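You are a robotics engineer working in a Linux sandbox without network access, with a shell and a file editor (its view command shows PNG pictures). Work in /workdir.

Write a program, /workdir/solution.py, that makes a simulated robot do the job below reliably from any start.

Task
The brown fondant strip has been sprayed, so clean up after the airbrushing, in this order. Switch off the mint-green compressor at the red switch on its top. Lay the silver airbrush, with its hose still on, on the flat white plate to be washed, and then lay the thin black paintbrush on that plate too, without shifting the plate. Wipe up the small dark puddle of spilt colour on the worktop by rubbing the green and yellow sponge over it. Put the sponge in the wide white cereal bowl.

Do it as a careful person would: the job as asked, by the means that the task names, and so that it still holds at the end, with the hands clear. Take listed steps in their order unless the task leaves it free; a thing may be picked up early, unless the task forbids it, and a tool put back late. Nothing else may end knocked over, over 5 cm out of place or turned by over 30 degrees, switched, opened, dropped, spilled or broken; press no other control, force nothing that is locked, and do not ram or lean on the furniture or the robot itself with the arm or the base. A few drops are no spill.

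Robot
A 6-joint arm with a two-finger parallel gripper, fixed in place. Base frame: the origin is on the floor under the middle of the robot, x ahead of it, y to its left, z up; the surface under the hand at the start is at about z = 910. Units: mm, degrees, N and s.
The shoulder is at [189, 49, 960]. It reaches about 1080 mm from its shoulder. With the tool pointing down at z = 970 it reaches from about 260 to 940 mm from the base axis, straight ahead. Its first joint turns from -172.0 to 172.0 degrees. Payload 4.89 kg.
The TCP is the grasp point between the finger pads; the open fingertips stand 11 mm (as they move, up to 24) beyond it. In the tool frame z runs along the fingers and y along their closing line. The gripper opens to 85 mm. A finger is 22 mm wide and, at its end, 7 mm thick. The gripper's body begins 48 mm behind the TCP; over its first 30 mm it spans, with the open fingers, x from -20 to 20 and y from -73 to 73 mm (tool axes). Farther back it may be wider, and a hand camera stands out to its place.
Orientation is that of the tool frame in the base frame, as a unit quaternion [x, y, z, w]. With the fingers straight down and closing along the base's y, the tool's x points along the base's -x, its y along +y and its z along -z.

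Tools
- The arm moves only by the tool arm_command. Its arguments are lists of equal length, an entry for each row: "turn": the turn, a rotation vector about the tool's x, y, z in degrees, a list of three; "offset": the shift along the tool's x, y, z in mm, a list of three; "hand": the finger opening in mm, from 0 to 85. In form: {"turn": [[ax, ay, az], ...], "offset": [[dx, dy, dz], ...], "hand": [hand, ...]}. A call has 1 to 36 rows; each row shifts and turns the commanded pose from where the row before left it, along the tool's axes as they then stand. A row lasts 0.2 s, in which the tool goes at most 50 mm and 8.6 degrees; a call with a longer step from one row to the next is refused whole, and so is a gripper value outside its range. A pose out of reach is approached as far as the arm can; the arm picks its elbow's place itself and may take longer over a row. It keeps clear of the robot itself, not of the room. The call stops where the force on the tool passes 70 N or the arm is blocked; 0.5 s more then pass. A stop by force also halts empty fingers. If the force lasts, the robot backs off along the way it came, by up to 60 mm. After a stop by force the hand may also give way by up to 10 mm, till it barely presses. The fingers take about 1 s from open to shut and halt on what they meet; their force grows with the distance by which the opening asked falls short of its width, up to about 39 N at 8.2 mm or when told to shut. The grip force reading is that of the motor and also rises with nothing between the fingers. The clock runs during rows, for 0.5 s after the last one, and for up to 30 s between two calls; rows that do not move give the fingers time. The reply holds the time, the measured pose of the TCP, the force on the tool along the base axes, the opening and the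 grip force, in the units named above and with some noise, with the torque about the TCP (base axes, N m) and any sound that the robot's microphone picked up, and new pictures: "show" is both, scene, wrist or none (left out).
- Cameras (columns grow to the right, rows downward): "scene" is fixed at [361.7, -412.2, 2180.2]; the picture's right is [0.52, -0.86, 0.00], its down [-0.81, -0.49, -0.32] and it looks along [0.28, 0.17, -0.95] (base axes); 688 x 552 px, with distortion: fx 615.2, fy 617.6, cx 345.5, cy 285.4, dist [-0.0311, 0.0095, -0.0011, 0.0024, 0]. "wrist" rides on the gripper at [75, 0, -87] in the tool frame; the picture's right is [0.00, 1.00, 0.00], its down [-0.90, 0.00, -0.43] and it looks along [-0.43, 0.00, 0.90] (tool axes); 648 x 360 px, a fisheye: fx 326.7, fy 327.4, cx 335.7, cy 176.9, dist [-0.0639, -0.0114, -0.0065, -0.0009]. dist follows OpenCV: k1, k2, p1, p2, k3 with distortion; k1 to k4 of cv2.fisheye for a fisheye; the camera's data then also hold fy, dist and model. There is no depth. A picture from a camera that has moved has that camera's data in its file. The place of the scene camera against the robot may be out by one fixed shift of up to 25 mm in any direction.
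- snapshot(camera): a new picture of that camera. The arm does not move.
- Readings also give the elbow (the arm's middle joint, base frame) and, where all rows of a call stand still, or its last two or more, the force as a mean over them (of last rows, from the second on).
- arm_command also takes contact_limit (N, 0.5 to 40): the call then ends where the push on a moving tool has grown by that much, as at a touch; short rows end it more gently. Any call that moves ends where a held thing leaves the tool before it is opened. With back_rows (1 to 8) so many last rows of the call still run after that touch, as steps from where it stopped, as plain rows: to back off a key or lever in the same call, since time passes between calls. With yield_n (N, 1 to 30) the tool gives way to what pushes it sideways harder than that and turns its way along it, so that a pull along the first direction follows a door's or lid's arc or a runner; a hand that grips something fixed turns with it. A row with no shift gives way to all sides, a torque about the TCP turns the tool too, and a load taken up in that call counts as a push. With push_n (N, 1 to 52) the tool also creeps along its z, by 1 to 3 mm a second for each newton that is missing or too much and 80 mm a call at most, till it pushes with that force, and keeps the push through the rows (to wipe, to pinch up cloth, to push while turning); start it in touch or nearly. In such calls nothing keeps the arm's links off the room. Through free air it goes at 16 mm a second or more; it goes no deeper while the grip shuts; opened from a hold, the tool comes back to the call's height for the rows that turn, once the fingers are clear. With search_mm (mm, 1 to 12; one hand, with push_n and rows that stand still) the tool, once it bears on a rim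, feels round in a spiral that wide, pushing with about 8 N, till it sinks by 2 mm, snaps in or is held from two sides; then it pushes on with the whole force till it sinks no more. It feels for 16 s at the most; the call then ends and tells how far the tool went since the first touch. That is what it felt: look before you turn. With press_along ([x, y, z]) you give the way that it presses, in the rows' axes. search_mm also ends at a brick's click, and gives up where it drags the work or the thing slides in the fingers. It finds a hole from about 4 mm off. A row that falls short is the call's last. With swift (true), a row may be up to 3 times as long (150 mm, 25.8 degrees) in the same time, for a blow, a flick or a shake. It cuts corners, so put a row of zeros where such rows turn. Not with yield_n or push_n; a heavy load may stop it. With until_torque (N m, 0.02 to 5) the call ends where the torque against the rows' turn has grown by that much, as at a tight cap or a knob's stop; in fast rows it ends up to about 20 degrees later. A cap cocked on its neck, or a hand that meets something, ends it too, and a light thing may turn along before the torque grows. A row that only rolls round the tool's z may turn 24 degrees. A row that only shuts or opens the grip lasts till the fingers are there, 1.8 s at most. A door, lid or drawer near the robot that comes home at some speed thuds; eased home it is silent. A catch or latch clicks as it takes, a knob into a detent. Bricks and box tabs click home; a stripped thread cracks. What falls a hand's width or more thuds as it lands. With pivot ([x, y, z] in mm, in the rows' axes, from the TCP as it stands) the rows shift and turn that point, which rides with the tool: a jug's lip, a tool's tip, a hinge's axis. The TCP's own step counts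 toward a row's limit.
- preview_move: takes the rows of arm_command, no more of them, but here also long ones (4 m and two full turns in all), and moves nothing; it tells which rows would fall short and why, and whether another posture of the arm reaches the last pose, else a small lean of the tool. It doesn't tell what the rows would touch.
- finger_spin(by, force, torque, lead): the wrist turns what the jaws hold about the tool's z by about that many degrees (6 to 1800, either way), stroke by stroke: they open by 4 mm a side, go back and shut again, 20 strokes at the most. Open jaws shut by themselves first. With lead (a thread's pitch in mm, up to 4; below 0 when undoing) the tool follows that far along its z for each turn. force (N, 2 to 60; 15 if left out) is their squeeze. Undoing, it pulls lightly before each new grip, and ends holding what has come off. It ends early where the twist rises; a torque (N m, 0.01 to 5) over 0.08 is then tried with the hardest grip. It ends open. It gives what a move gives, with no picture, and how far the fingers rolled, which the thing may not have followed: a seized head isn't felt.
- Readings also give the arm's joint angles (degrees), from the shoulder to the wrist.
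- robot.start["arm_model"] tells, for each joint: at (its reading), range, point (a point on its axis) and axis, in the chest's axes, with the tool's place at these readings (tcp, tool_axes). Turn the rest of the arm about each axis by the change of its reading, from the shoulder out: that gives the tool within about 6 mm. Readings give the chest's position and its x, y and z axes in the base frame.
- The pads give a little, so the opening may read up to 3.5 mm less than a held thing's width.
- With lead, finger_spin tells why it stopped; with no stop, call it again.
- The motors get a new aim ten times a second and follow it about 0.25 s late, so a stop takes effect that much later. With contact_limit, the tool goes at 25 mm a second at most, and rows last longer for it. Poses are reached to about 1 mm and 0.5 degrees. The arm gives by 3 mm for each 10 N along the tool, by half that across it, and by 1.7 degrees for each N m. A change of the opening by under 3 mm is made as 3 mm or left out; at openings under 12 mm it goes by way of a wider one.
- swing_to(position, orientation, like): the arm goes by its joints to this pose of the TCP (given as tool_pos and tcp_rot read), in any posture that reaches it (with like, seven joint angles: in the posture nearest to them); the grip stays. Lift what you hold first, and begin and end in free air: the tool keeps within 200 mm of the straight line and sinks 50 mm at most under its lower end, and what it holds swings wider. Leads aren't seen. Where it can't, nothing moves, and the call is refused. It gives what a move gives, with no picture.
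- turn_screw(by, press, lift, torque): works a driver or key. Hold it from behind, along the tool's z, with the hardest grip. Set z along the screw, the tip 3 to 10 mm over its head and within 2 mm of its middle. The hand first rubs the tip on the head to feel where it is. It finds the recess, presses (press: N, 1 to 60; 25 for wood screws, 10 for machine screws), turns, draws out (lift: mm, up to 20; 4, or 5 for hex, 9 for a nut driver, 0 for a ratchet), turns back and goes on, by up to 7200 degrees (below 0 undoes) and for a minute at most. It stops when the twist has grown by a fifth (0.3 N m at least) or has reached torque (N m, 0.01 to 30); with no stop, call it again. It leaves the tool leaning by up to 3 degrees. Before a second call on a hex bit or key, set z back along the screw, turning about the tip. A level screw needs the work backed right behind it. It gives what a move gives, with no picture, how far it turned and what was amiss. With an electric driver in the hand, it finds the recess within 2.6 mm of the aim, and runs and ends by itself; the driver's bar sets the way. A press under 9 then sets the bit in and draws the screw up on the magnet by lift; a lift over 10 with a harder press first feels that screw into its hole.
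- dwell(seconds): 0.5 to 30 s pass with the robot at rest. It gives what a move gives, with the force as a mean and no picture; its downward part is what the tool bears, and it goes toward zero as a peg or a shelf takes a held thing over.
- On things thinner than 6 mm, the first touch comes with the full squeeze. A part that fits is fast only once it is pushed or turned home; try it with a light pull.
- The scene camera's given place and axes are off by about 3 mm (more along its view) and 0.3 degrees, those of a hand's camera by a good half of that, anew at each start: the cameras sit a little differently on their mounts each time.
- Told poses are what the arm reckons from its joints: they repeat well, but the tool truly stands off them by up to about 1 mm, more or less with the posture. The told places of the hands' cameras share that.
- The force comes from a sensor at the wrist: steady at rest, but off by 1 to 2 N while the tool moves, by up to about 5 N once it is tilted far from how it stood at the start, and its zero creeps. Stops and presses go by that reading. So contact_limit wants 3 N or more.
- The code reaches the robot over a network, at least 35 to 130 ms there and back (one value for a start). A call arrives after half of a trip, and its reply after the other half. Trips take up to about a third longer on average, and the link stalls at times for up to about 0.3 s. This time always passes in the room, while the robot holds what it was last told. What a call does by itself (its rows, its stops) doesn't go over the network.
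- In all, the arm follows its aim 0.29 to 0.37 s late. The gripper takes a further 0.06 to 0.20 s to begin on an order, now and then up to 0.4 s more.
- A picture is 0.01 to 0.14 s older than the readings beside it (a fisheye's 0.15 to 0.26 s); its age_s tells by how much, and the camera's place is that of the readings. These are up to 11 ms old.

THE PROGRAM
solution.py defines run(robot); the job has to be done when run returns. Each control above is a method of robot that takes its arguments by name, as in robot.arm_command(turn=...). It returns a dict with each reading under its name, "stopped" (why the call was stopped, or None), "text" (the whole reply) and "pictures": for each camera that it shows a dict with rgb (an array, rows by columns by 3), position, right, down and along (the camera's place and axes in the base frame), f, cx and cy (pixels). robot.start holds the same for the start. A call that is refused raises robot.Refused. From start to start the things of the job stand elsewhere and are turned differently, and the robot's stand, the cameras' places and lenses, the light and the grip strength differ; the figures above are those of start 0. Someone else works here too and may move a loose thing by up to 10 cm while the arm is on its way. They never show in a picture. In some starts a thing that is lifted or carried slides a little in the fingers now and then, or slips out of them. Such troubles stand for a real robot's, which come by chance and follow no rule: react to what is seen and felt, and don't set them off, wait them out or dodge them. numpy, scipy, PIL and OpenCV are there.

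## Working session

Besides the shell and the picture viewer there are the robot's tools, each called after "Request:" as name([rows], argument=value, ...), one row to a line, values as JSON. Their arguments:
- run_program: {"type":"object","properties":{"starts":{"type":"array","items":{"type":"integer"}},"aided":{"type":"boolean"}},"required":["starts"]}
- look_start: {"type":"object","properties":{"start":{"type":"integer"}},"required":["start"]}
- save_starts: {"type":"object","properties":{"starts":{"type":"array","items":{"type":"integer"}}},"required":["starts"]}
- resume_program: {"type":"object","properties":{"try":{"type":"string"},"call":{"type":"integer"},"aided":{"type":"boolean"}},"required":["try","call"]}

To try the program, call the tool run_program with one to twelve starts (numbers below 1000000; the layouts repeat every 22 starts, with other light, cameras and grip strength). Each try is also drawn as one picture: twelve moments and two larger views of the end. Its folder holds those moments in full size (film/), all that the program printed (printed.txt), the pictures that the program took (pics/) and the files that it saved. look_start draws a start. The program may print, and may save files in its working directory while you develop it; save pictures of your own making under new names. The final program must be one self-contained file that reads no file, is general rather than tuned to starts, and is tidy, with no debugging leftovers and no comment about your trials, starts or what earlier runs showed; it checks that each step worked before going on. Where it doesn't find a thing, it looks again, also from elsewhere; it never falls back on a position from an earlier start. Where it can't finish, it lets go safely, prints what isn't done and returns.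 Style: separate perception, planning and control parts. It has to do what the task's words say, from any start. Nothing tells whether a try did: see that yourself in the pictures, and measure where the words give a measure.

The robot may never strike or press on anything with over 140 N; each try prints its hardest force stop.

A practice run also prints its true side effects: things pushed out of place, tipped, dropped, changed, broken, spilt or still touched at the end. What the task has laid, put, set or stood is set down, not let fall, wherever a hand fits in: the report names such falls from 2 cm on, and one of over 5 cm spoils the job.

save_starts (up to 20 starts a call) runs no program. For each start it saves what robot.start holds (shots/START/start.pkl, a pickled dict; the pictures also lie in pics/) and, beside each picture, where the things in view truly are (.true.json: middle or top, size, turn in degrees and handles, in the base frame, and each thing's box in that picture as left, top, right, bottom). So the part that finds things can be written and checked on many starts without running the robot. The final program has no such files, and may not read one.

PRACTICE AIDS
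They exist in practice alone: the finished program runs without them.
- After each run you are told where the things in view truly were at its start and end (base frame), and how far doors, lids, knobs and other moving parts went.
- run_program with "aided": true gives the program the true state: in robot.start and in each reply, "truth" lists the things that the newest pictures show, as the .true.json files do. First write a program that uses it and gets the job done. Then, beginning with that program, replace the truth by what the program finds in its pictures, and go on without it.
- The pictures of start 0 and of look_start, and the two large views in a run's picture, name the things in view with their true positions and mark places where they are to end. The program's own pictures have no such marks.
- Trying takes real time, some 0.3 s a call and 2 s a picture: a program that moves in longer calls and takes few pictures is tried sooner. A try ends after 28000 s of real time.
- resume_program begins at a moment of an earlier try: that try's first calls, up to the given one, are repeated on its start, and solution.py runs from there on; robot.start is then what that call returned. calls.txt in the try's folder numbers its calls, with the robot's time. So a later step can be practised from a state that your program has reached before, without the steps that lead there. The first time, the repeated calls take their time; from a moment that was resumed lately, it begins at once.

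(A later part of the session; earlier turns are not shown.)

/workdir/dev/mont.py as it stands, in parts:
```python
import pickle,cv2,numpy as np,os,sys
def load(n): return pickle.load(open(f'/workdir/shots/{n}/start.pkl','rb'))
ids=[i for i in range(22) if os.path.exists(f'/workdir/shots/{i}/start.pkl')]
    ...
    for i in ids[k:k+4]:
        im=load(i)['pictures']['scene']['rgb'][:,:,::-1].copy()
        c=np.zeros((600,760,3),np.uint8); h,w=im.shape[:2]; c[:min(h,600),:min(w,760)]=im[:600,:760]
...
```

View /workdir/view/m0.png

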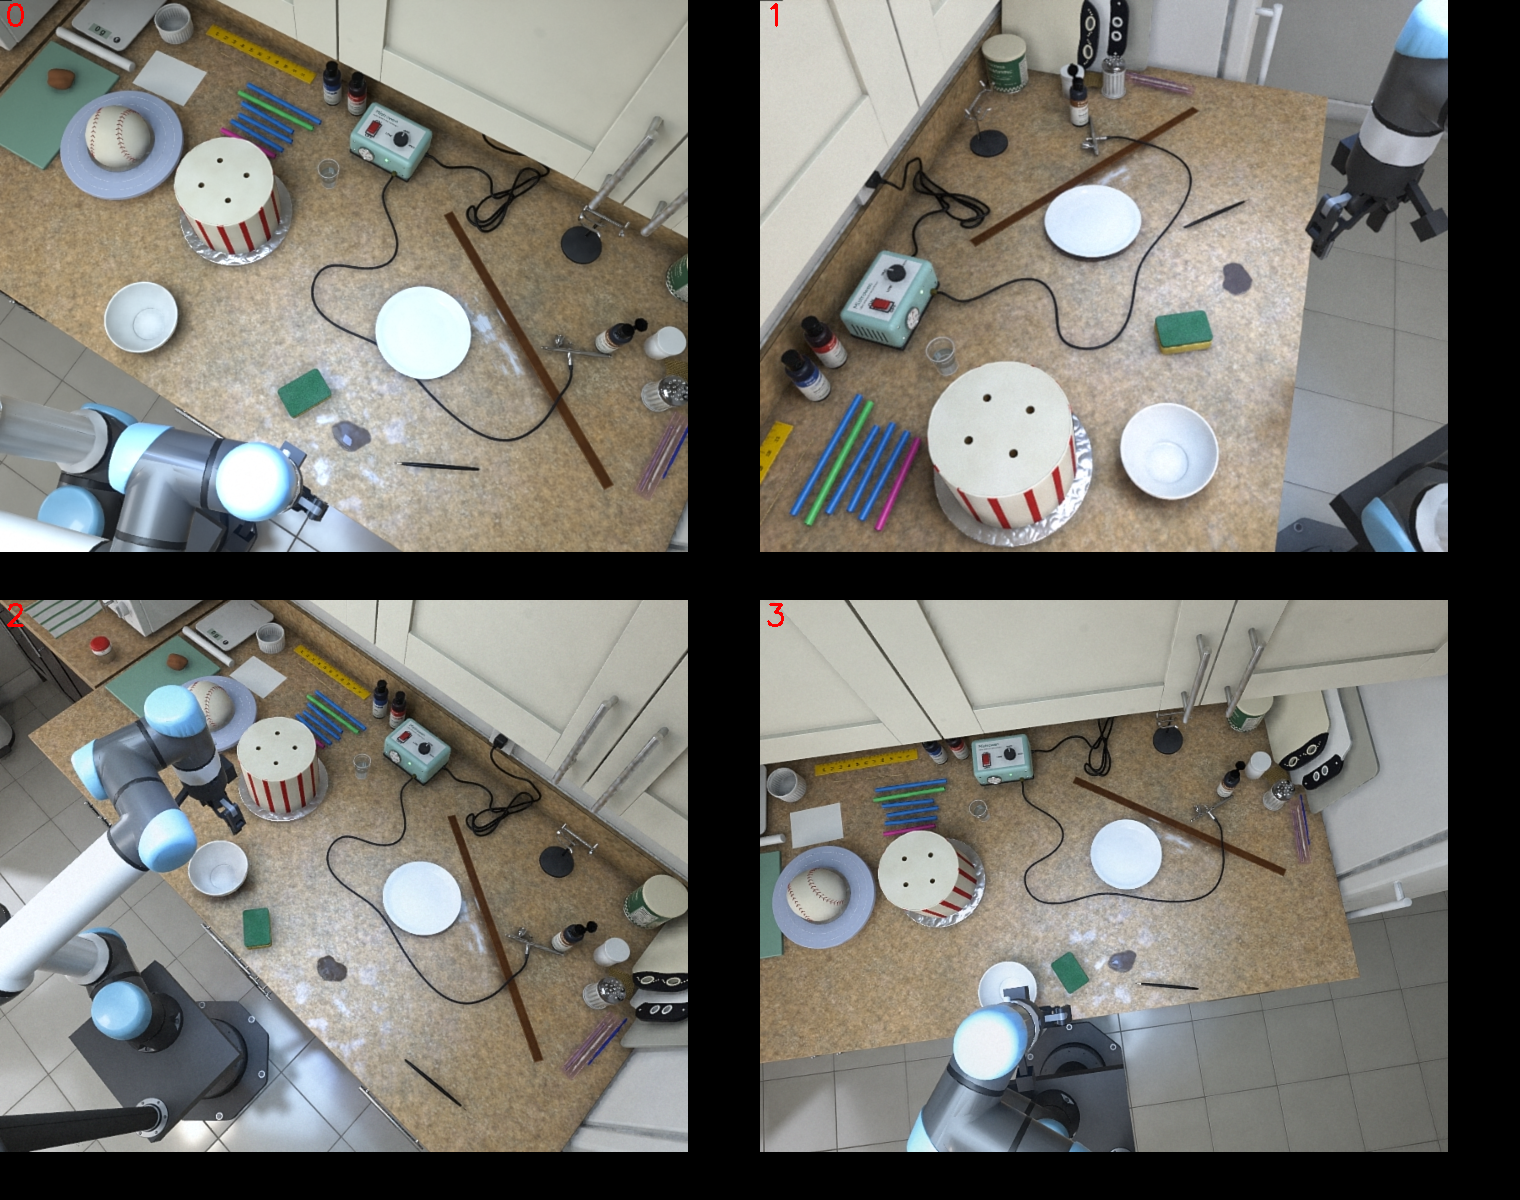

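View /workdir/view/m1.png

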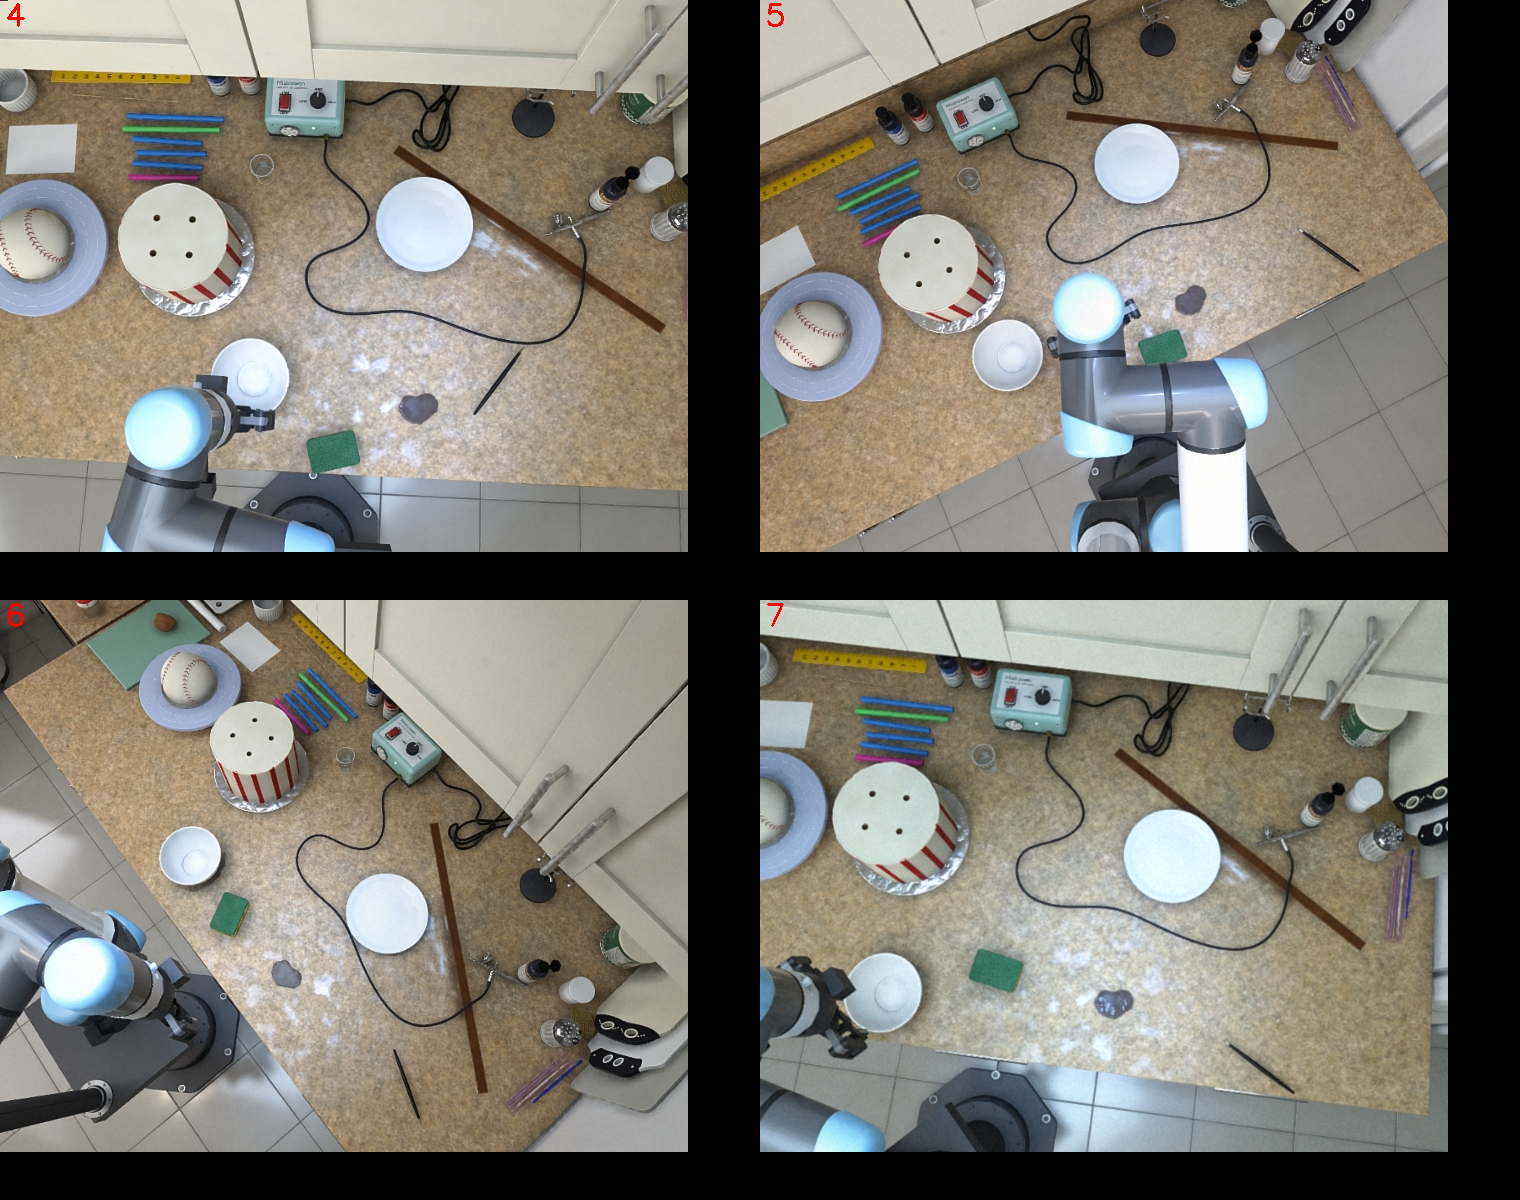

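View /workdir/view/m2.png

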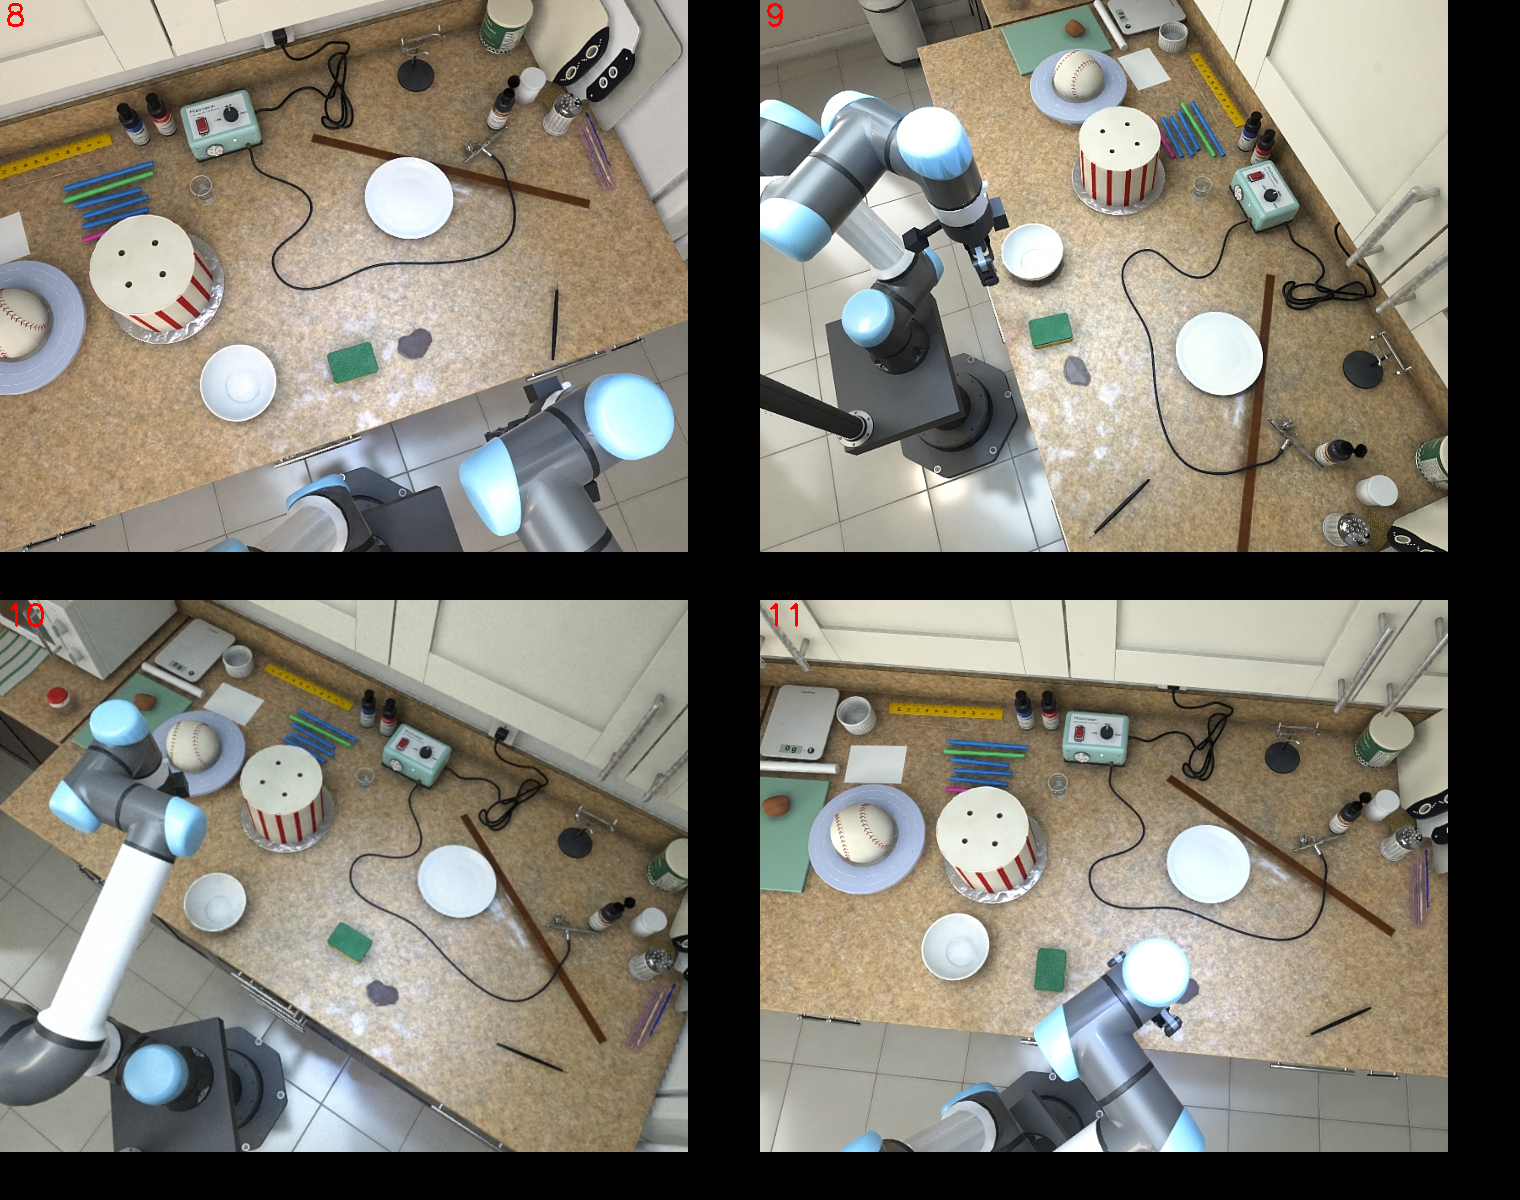

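View /workdir/view/m3.png

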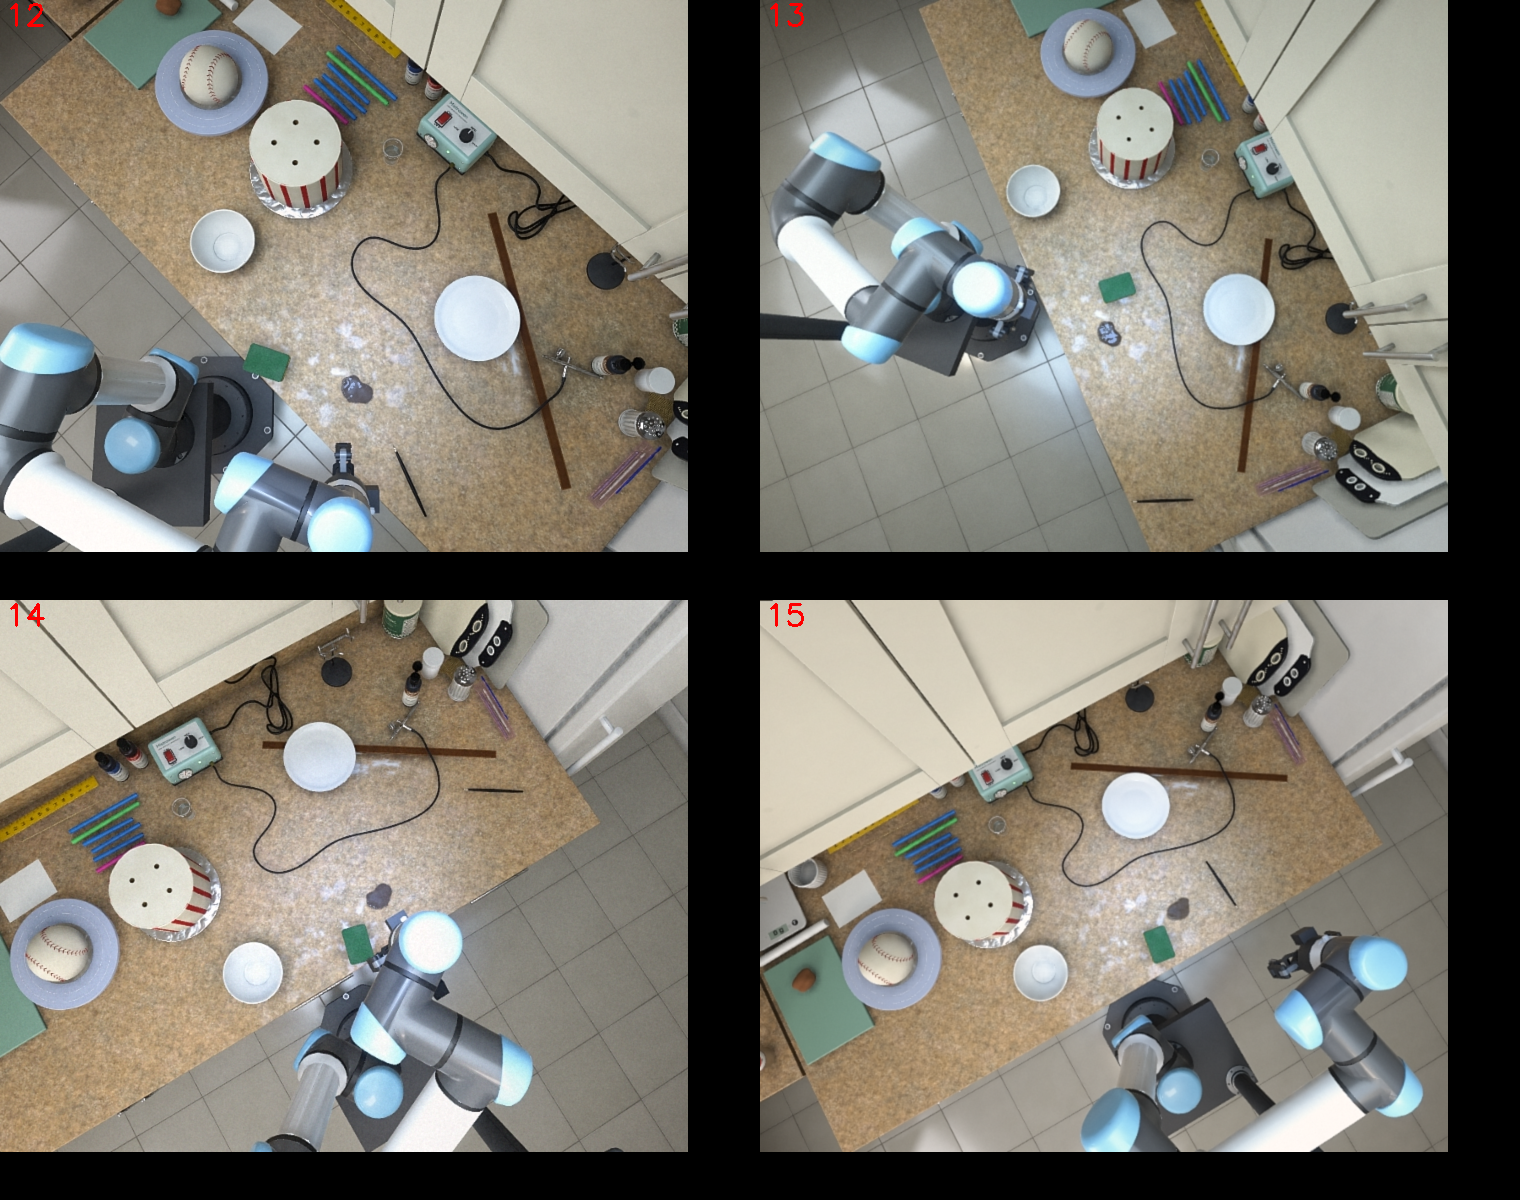

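View /workdir/view/m4.png

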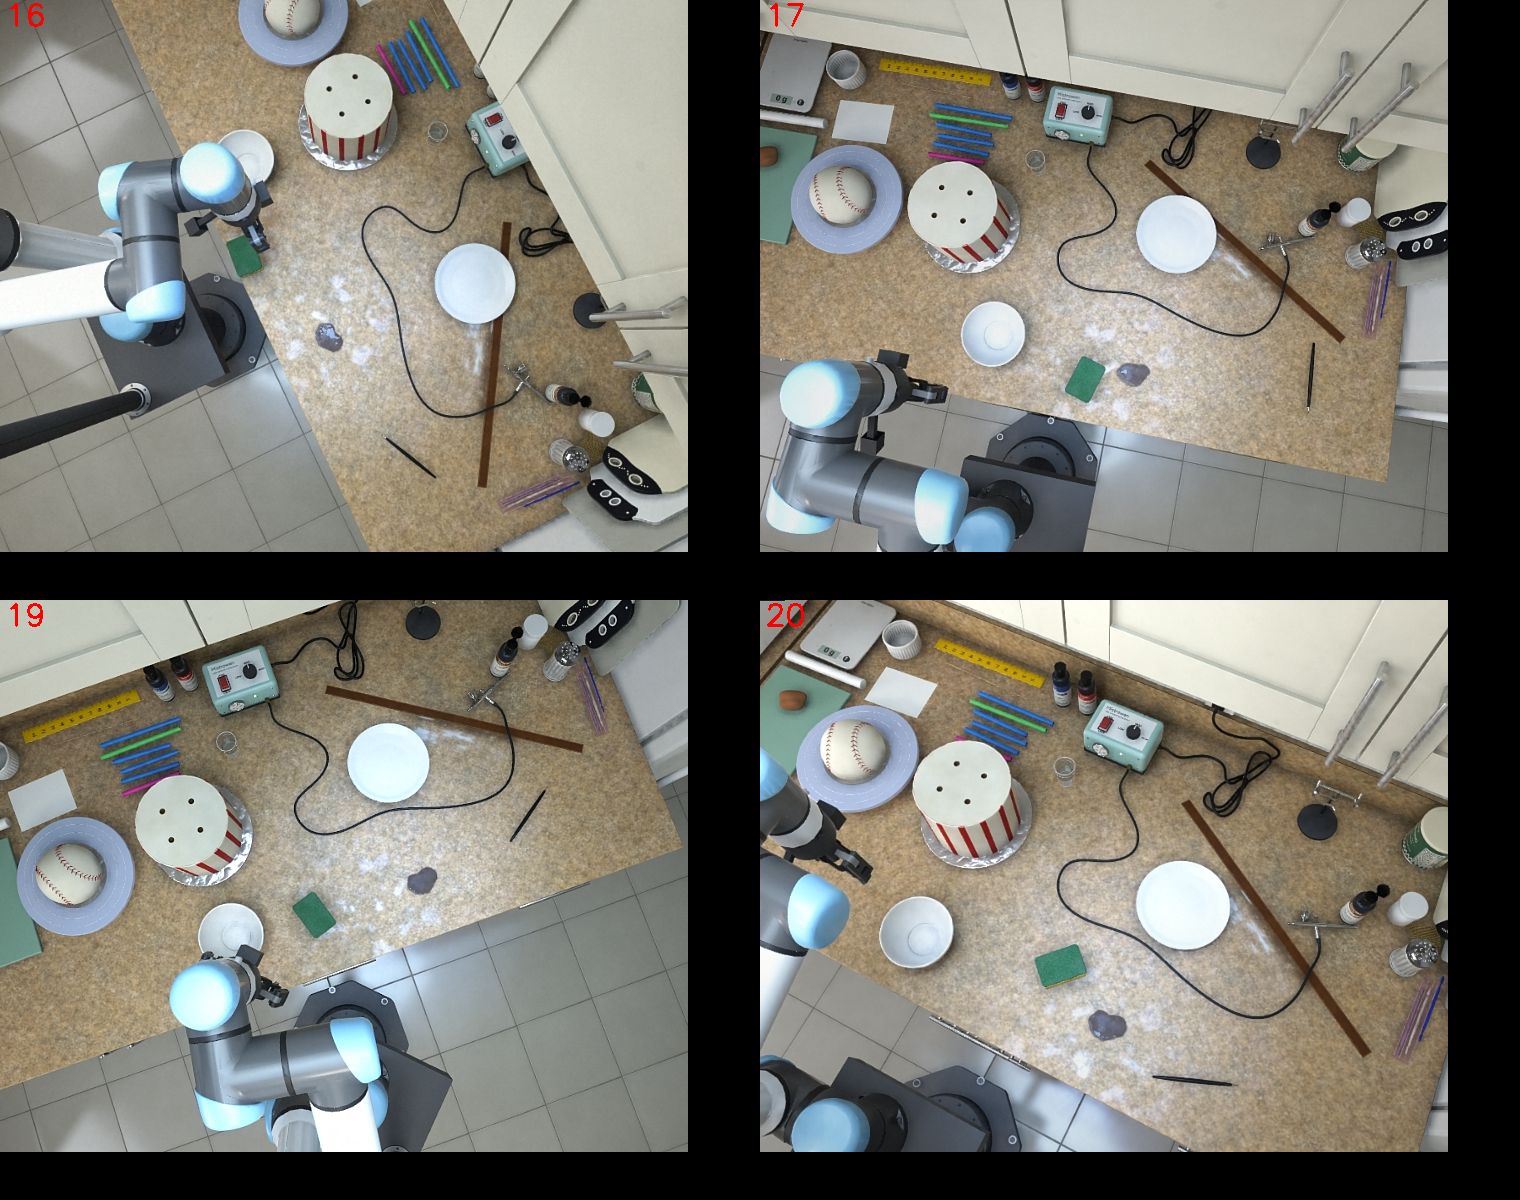

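```bash
cd /workdir; cat > dev/geo.py <<'E'
import pickle,cv2,numpy as np,os,json
def load(n): return pickle.load(open(f'/workdir/shots/{n}/start.pkl','rb'))
def truth(n): 
    d={}
    for c in ('wrist','scene'):
        for t in json.load(open(f'/workdir/shots/{n}/pics/000_{c}.true.json'))['things']: d[t['name']]=t
    return d
def loadpic(path):
    p=json.load(open(path.replace('.png','.json'))); p['rgb']=cv2.imread(path)[:,:,::-1].copy(); return p
class Cam:
    def __init__(s,p):
        s.p=p; s.rgb=p['rgb']; s.o=np.array(p['position'],float)
        R=np.array([p['right'],p['down'],p['along']],float); u,_,vt=np.linalg.svd(R); s.R=u@vt
        s.K=np.array([[p['f'],0,p['cx']],[0,p['fy'],p['cy']],[0,0,1.]]); s.d=np.array(p['dist'],float); s.fish=p['model']=='fisheye'
    def project(s,P):
        P=np.asarray(P,float); c=(P-s.o)@s.R.T; x,y,z=c[...,0],c[...,1],c[...,2]
        if s.fish:
            r=np.hypot(x,y)+1e-9; t=np.arctan2(r,z); t2=t*t; k=s.d
            td=t*(1+t2*(k[0]+t2*(k[1]+t2*(k[2]+t2*k[3])))); a,b=td*x/r,td*y/r; bad=t>1.25
        else:
            bad=z<1; z=np.maximum(z,1); x,y=x/z,y/z; r2=x*x+y*y; k=s.d; g=1+r2*(k[0]+r2*(k[1]+r2*k[4]))
            a=x*g+2*k[2]*x*y+k[3]*(r2+2*x*x); b=y*g+k[2]*(r2+2*y*y)+2*k[3]*x*y; bad|=r2>2
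        uv=np.stack([s.K[0,0]*a+s.K[0,2],s.K[1,1]*b+s.K[1,2]],-1); uv[bad]=-1e4
        return uv
    def rays(s,uv):
        uv=np.asarray(uv,float).reshape(-1,1,2)
        n=(cv2.fisheye.undistortPoints(uv,s.K,s.d) if s.fish else cv2.undistortPoints(uv,s.K,s.d)).reshape(-1,2)
        d=np.c_[n,np.ones(len(n))]@s.R; return d/np.linalg.norm(d,axis=1,keepdims=True)
    def onplane(s,uv,z):
        d=s.rays(uv); return s.o+d*((z-s.o[2])/d[:,2])[:,None]
    def ortho(s,c,z,half,res,yaw=0):
        hx,hy=(half,half) if np.isscalar(half) else half
        a=np.radians(yaw); ex=np.array([np.cos(a),np.sin(a)]); ey=np.array([-np.sin(a),np.cos(a)])
        i,j=np.mgrid[0:int(2*hx/res),0:int(2*hy/res)]
        xy=np.array(c[:2])+(hx-i*res)[...,None]*ex+(hy-j*res)[...,None]*ey
        uv=s.project(np.dstack([xy,np.full(i.shape,z)])).astype(np.float32)
        return cv2.remap(s.rgb,uv[...,0],uv[...,1],cv2.INTER_CUBIC)
def room(n):
    t=truth(n)['compressor switch']; ax=np.array(t['axis'][:2]); ax/=np.linalg.norm(ax)
    yaw=np.degrees(np.arctan2(-ax[0],ax[1])); return np.array(t['pivot'][:2]),yaw
E
cat > dev/o1.py <<'E'
from geo import *
ims=[]
for n in (8,11):
    c=Cam(load(n)['pictures']['scene']); p,yaw=room(n); a=np.radians(yaw)
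    R=np.array([[np.cos(a),-np.sin(a)],[np.sin(a),np.cos(a)]])
    im=c.ortho(p+R@[-300,-200],910,(500,800),1.2,yaw).copy()
    for x in range(-800,201,100):
        i=int((200-x)/1.2); cv2.line(im,(0,i),(20,i),(255,0,0)); cv2.putText(im,str(x),(22,i+4),0,.4,(255,0,0))
    for y in range(-1000,601,100):
        j=int((600-y)/1.2); cv2.line(im,(j,0),(j,20),(255,0,0)); cv2.putText(im,str(y),(j-10,32),0,.4,(255,0,0))
    ims.append(im)
cv2.imwrite('/workdir/view/a.png',np.vstack(ims)[:,:,::-1])
# cabinet lower front edge: triangulate corner of door gap
def tri(obs):
    A=np.zeros((3,3));b=np.zeros(3)
    for n,uv in obs:
        c=Cam(load(n)['pictures']['scene']); p,yaw=room(n); a=np.radians(yaw)
        R=np.array([[np.cos(a),-np.sin(a),0],[np.sin(a),np.cos(a),0],[0,0,1]])
        o=R.T@(c.o-np.r_[p,0]); d=R.T@c.rays([uv])[0]; M=np.eye(3)-np.outer(d,d); A+=M;b+=M@o
    return np.linalg.solve(A,b)
print(tri([(0,(338,62)),(4,(227,77)),(5,(185,62)),(7,(190,53)),(11,(305,73)),(20,(305,42)),(17,(262,73)),(14,(135,128))]))
for n in range(40):
    if n==18: continue
    p,yaw=room(n); a=np.radians(yaw);R=np.array([[np.cos(a),-np.sin(a)],[np.sin(a),np.cos(a)]]); t=truth(n)
    print(n,'base in room',(R.T@-p).round(),round(yaw),*[(k[:6],(R.T@(np.array(t[k].get('centre',t[k].get('top'))[:2])-p)).round().astype(int).tolist()) for k in ('airbrush','side plate','fine paintbrush','sponge','small bowl')])
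E
cd dev; python3 o1.py; cat ../shots/2/pics/000_scene.true.json
```

```text
[-185.28168549  -17.71761829 1431.83094538]
0 base in room [-1051.    56.] 0 ('airbru', [-210, -616]) ('side p', [-332, -318]) ('fine p', [-554, -473]) ('sponge', [-569, -174]) ('small ', [-616, 189])
1 base in room [-1051.    55.] 45 ('airbru', [-209, -617]) ('side p', [-280, -349]) ('fine p', [-525, -453]) ('sponge', [-516, -136]) ('small ', [-540, 105])
2 base in room [-1051.   -44.] 0 ('airbru', [-210, -617]) ('side p', [-302, -334]) ('fine p', [-616, -645]) ('sponge', [-648, -94]) ('small ', [-614, 78])
3 base in room [-1051.   -44.] 0 ('airbru', [-210, -617]) ('side p', [-302, -349]) ('fine p', [-673, -404]) ('sponge', [-602, -153]) ('small ', [-626, 7])
4 base in room [-1051.   -44.] 0 ('airbru', [-210, -617]) ('side p', [-221, -295]) ('fine p', [-530, -453]) ('sponge', [-681, -131]) ('small ', [-550, 32])
5 base in room [-1051.   -44.] 0 ('airbru', [-210, -616]) ('side p', [-248, -327]) ('fine p', [-624, -632]) ('sponge', [-661, -184]) ('small ', [-530, 120])
6 base in room [-1051.   -44.] 0 ('airbru', [-210, -617]) ('side p', [-310, -337]) ('fine p', [-535, -665]) ('sponge', [-606, -96]) ('small ', [-593, 69])
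7 base in room [-1051.    55.] 45 ('airbru', [-209, -617]) ('side p', [-278, -377]) ('fine p', [-675, -591]) ('sponge', [-559, -54]) ('small ', [-631, 146])
8 base in room [-1051.   -44.] 0 ('airbru', [-210, -616]) ('side p', [-277, -393]) ('fine p', [-639, -596]) ('sponge', [-591, -155]) ('small ', [-563, 73])
9 base in room [-1051.   -44.] 0 ('airbru', [-210, -616]) ('side p', [-269, -373]) ('fine p', [-602, -602]) ('sponge', [-616, -188]) ('small ', [-596, 4])
10 base in room [-1051.    56.] 45 ('airbru', [-211, -617]) ('side p', [-245, -309]) ('fine p', [-535, -659]) ('sponge', [-531, -166]) ('small ', [-631, 156])
11 base in room [-1051.    55.] 45 ('airbru', [-209, -617]) ('side p', [-286, -341]) ('fine p', [-629, -646]) ('sponge', [-577, 6]) ('small ', [-551, 216])
12 base in room [-1051.     6.] 45 ('airbru', [-209, -617]) ('side p', [-274, -378]) ('fine p', [-648, -520]) ('sponge', [-691, -104]) ('small ', [-566, 162])
13 base in room [-1051.    56.] 45 ('airbru', [-211, -617]) ('side p', [-231, -380]) ('fine p', [-643, -763]) ('sponge', [-518, -187]) ('small ', [-624, 153])
14 base in room [-1051.   -44.] 0 ('airbru', [-210, -616]) ('side p', [-176, -350]) ('fine p', [-498, -717]) ('sponge', [-670, -179]) ('small ', [-598, 83])
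15 base in room [-1051.   -44.] 0 ('airbru', [-210, -616]) ('side p', [-264, -339]) ('fine p', [-593, -442]) ('sponge', [-648, -193]) ('small ', [-551, 130])
16 base in room [-1051.   -44.] 0 ('airbru', [-210, -617]) ('side p', [-206, -334]) ('fine p', [-541, -638]) ('sponge', [-689, -22]) ('small ', [-587, 184])
17 base in room [-1051.   -44.] 0 ('airbru', [-210, -617]) ('side p', [-234, -338]) ('fine p', [-518, -718]) ('sponge', [-626, -187]) ('small ', [-565, 42])
19 base in room [-1051.    56.] 45 ('airbru', [-211, -617]) ('side p', [-292, -313]) ('fine p', [-523, -597]) ('sponge', [-583, -22]) ('small ', [-567, 171])
20 base in room [-1051.    56.] 0 ('airbru', [-210, -617]) ('side p', [-293, -329]) ('fine p', [-610, -497]) ('sponge', [-528, -158]) ('small ', [-603, 129])
21 base in room [-1051.   -44.] 0 ('airbru', [-210, -617]) ('side p', [-354, -338]) ('fine p', [-661, -437]) ('sponge', [-568, -5]) ('small ', [-560, 192])
22 base in room [-1051.    56.] 0 ('airbru', [-210, -617]) ('side p', [-332, -318]) ('fine p', [-554, -473]) ('sponge', [-569, -174]) ('small ', [-616, 189])
23 base in room [-1051.    55.] 45 ('airbru', [-209, -617]) ('side p', [-280, -349]) ('fine p', [-525, -453]) ('sponge', [-516, -136]) ('small ', [-540, 105])
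24 base in room [-1051.   -44.] 0 ('airbru', [-210, -617]) ('side p', [-302, -334]) ('fine p', [-616, -645]) ('sponge', [-648, -94]) ('small ', [-614, 78])
25 base in room [-1051.   -44.] 0 ('airbru', [-210, -616]) ('side p', [-302, -349]) ('fine p', [-673, -404]) ('sponge', [-602, -153]) ('small ', [-626, 7])
26 base in room [-1051.   -44.] 0 ('airbru', [-210, -617]) ('side p', [-221, -295]) ('fine p', [-530, -453]) ('sponge', [-681, -131]) ('small ', [-550, 32])
27 base in room [-1051.   -44.] 0 ('airbru', [-210, -616]) ('side p', [-248, -327]) ('fine p', [-624, -632]) ('sponge', [-661, -184]) ('small ', [-530, 120])
28 base in room [-1051.   -44.] 0 ('airbru', [-210, -616]) ('side p', [-310, -337]) ('fine p', [-535, -665]) ('sponge', [-606, -96]) ('small ', [-593, 69])
29 base in room [-1051.    55.] 45 ('airbru', [-209, -617]) ('side p', [-278, -377]) ('fine p', [-675, -591]) ('sponge', [-559, -54]) ('small ', [-631, 146])
30 base in room [-1051.   -44.] 0 ('airbru', [-210, -617]) ('side p', [-277, -393]) ('fine p', [-639, -596]) ('sponge', [-591, -155]) ('small ', [-563, 73])
31 base in room [-1051.   -44.] 0 ('airbru', [-210, -617]) ('side p', [-269, -373]) ('fine p', [-602, -602]) ('sponge', [-616, -188]) ('small ', [-596, 4])
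32 base in room [-1051.    55.] 45 ('airbru', [-209, -617]) ('side p', [-245, -310]) ('fine p', [-534, -660]) ('sponge', [-530, -167]) ('small ', [-631, 156])
33 base in room [-1051.    55.] 45 ('airbru', [-209, -617]) ('side p', [-286, -341]) ('fine p', [-629, -646]) ('sponge', [-577, 6]) ('small ', [-551, 216])
34 base in room [-1051.     6.] 45 ('airbru', [-209, -617]) ('side p', [-274, -378]) ('fine p', [-648, -520]) ('sponge', [-691, -104]) ('small ', [-566, 162])
35 base in room [-1051.    55.] 45 ('airbru', [-209, -617]) ('side p', [-229, -380]) ('fine p', [-642, -764]) ('sponge', [-516, -187]) ('small ', [-623, 152])
36 base in room [-1051.   -44.] 0 ('airbru', [-210, -616]) ('side p', [-176, -350]) ('fine p', [-498, -717]) ('sponge', [-670, -179]) ('small ', [-598, 83])
37 base in room [-1051.   -44.] 0 ('airbru', [-210, -616]) ('side p', [-264, -339]) ('fine p', [-593, -442]) ('sponge', [-648, -193]) ('small ', [-551, 130])
38 base in room [-1051.   -44.] 0 ('airbru', [-210, -616]) ('side p', [-206, -334]) ('fine p', [-541, -638]) ('sponge', [-689, -22]) ('small ', [-587, 184])
39 base in room [-1051.   -44.] 0 ('airbru', [-210, -617]) ('side p', [-234, -338]) ('fine p', [-518, -718]) ('sponge', [-626, -187]) ('small ', [-565, 42])
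{"time_s": 0.0, "things": [{"name": "compressor switch", "centre": [1051.0, 44.0, 996.0], "handles": [[1061.0, 44.0, 998.0]], "moves": "turns", "axis": [0.0, 1.0, 0.0], "pivot": [1051.0, 44.0, 994.0], "now": 24.0, "shut_open": [0.0, 24.0], "box": [399, 132, 410, 141]}, {"name": "airbrush", "centre": [841.0, -573.0, 916.0], "size": [147.0, 20.0, 64.0], "yaw": -81.0, "tilt": 87, "foot_top_z": [900.0, 932.0], "box": [504, 327, 564, 358]}, {"name": "side plate", "centre": [749.0, -290.0, 920.0], "size": [200.0, 197.0, 20.0], "yaw": -109.0, "tilt": 0, "foot_top_z": [910.0, 930.0], "box": [383, 262, 461, 335]}, {"name": "fine paintbrush", "centre": [435.0, -601.0, 914.0], "size": [170.0, 9.0, 9.0], "yaw": -85.0, "tilt": 0, "foot_top_z": [910.0, 919.0], "box": [405, 459, 466, 511]}, {"name": "sponge", "centre": [403.0, -50.0, 926.0], "corners": [[454.0, -34.0, 913.0], [408.0, 4.0, 913.0], [352.0, -66.0, 927.0], [398.0, -104.0, 913.0]], "top_z": 942.0, "box": [243, 307, 272, 350]}, {"name": "small bowl", "top": [437.0, 122.0, 918.0], "size": [54.0, 54.0], "yaw": -24.0}, {"name": "cereal bowl", "centre": [437.0, 122.0, 944.0], "size": [150.0, 148.0, 68.0], "yaw": -24.0, "tilt": 0, "foot_top_z": [910.0, 978.0], "box": [188, 240, 248, 296]}, {"name": "striped cake", "centre": [745.0, 220.0, 991.0], "size": [254.0, 254.0, 162.0], "yaw": -90.0, "tilt": 0, "foot_top_z": [910.0, 1072.0], "box": [237, 117, 329, 223]}]}
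```

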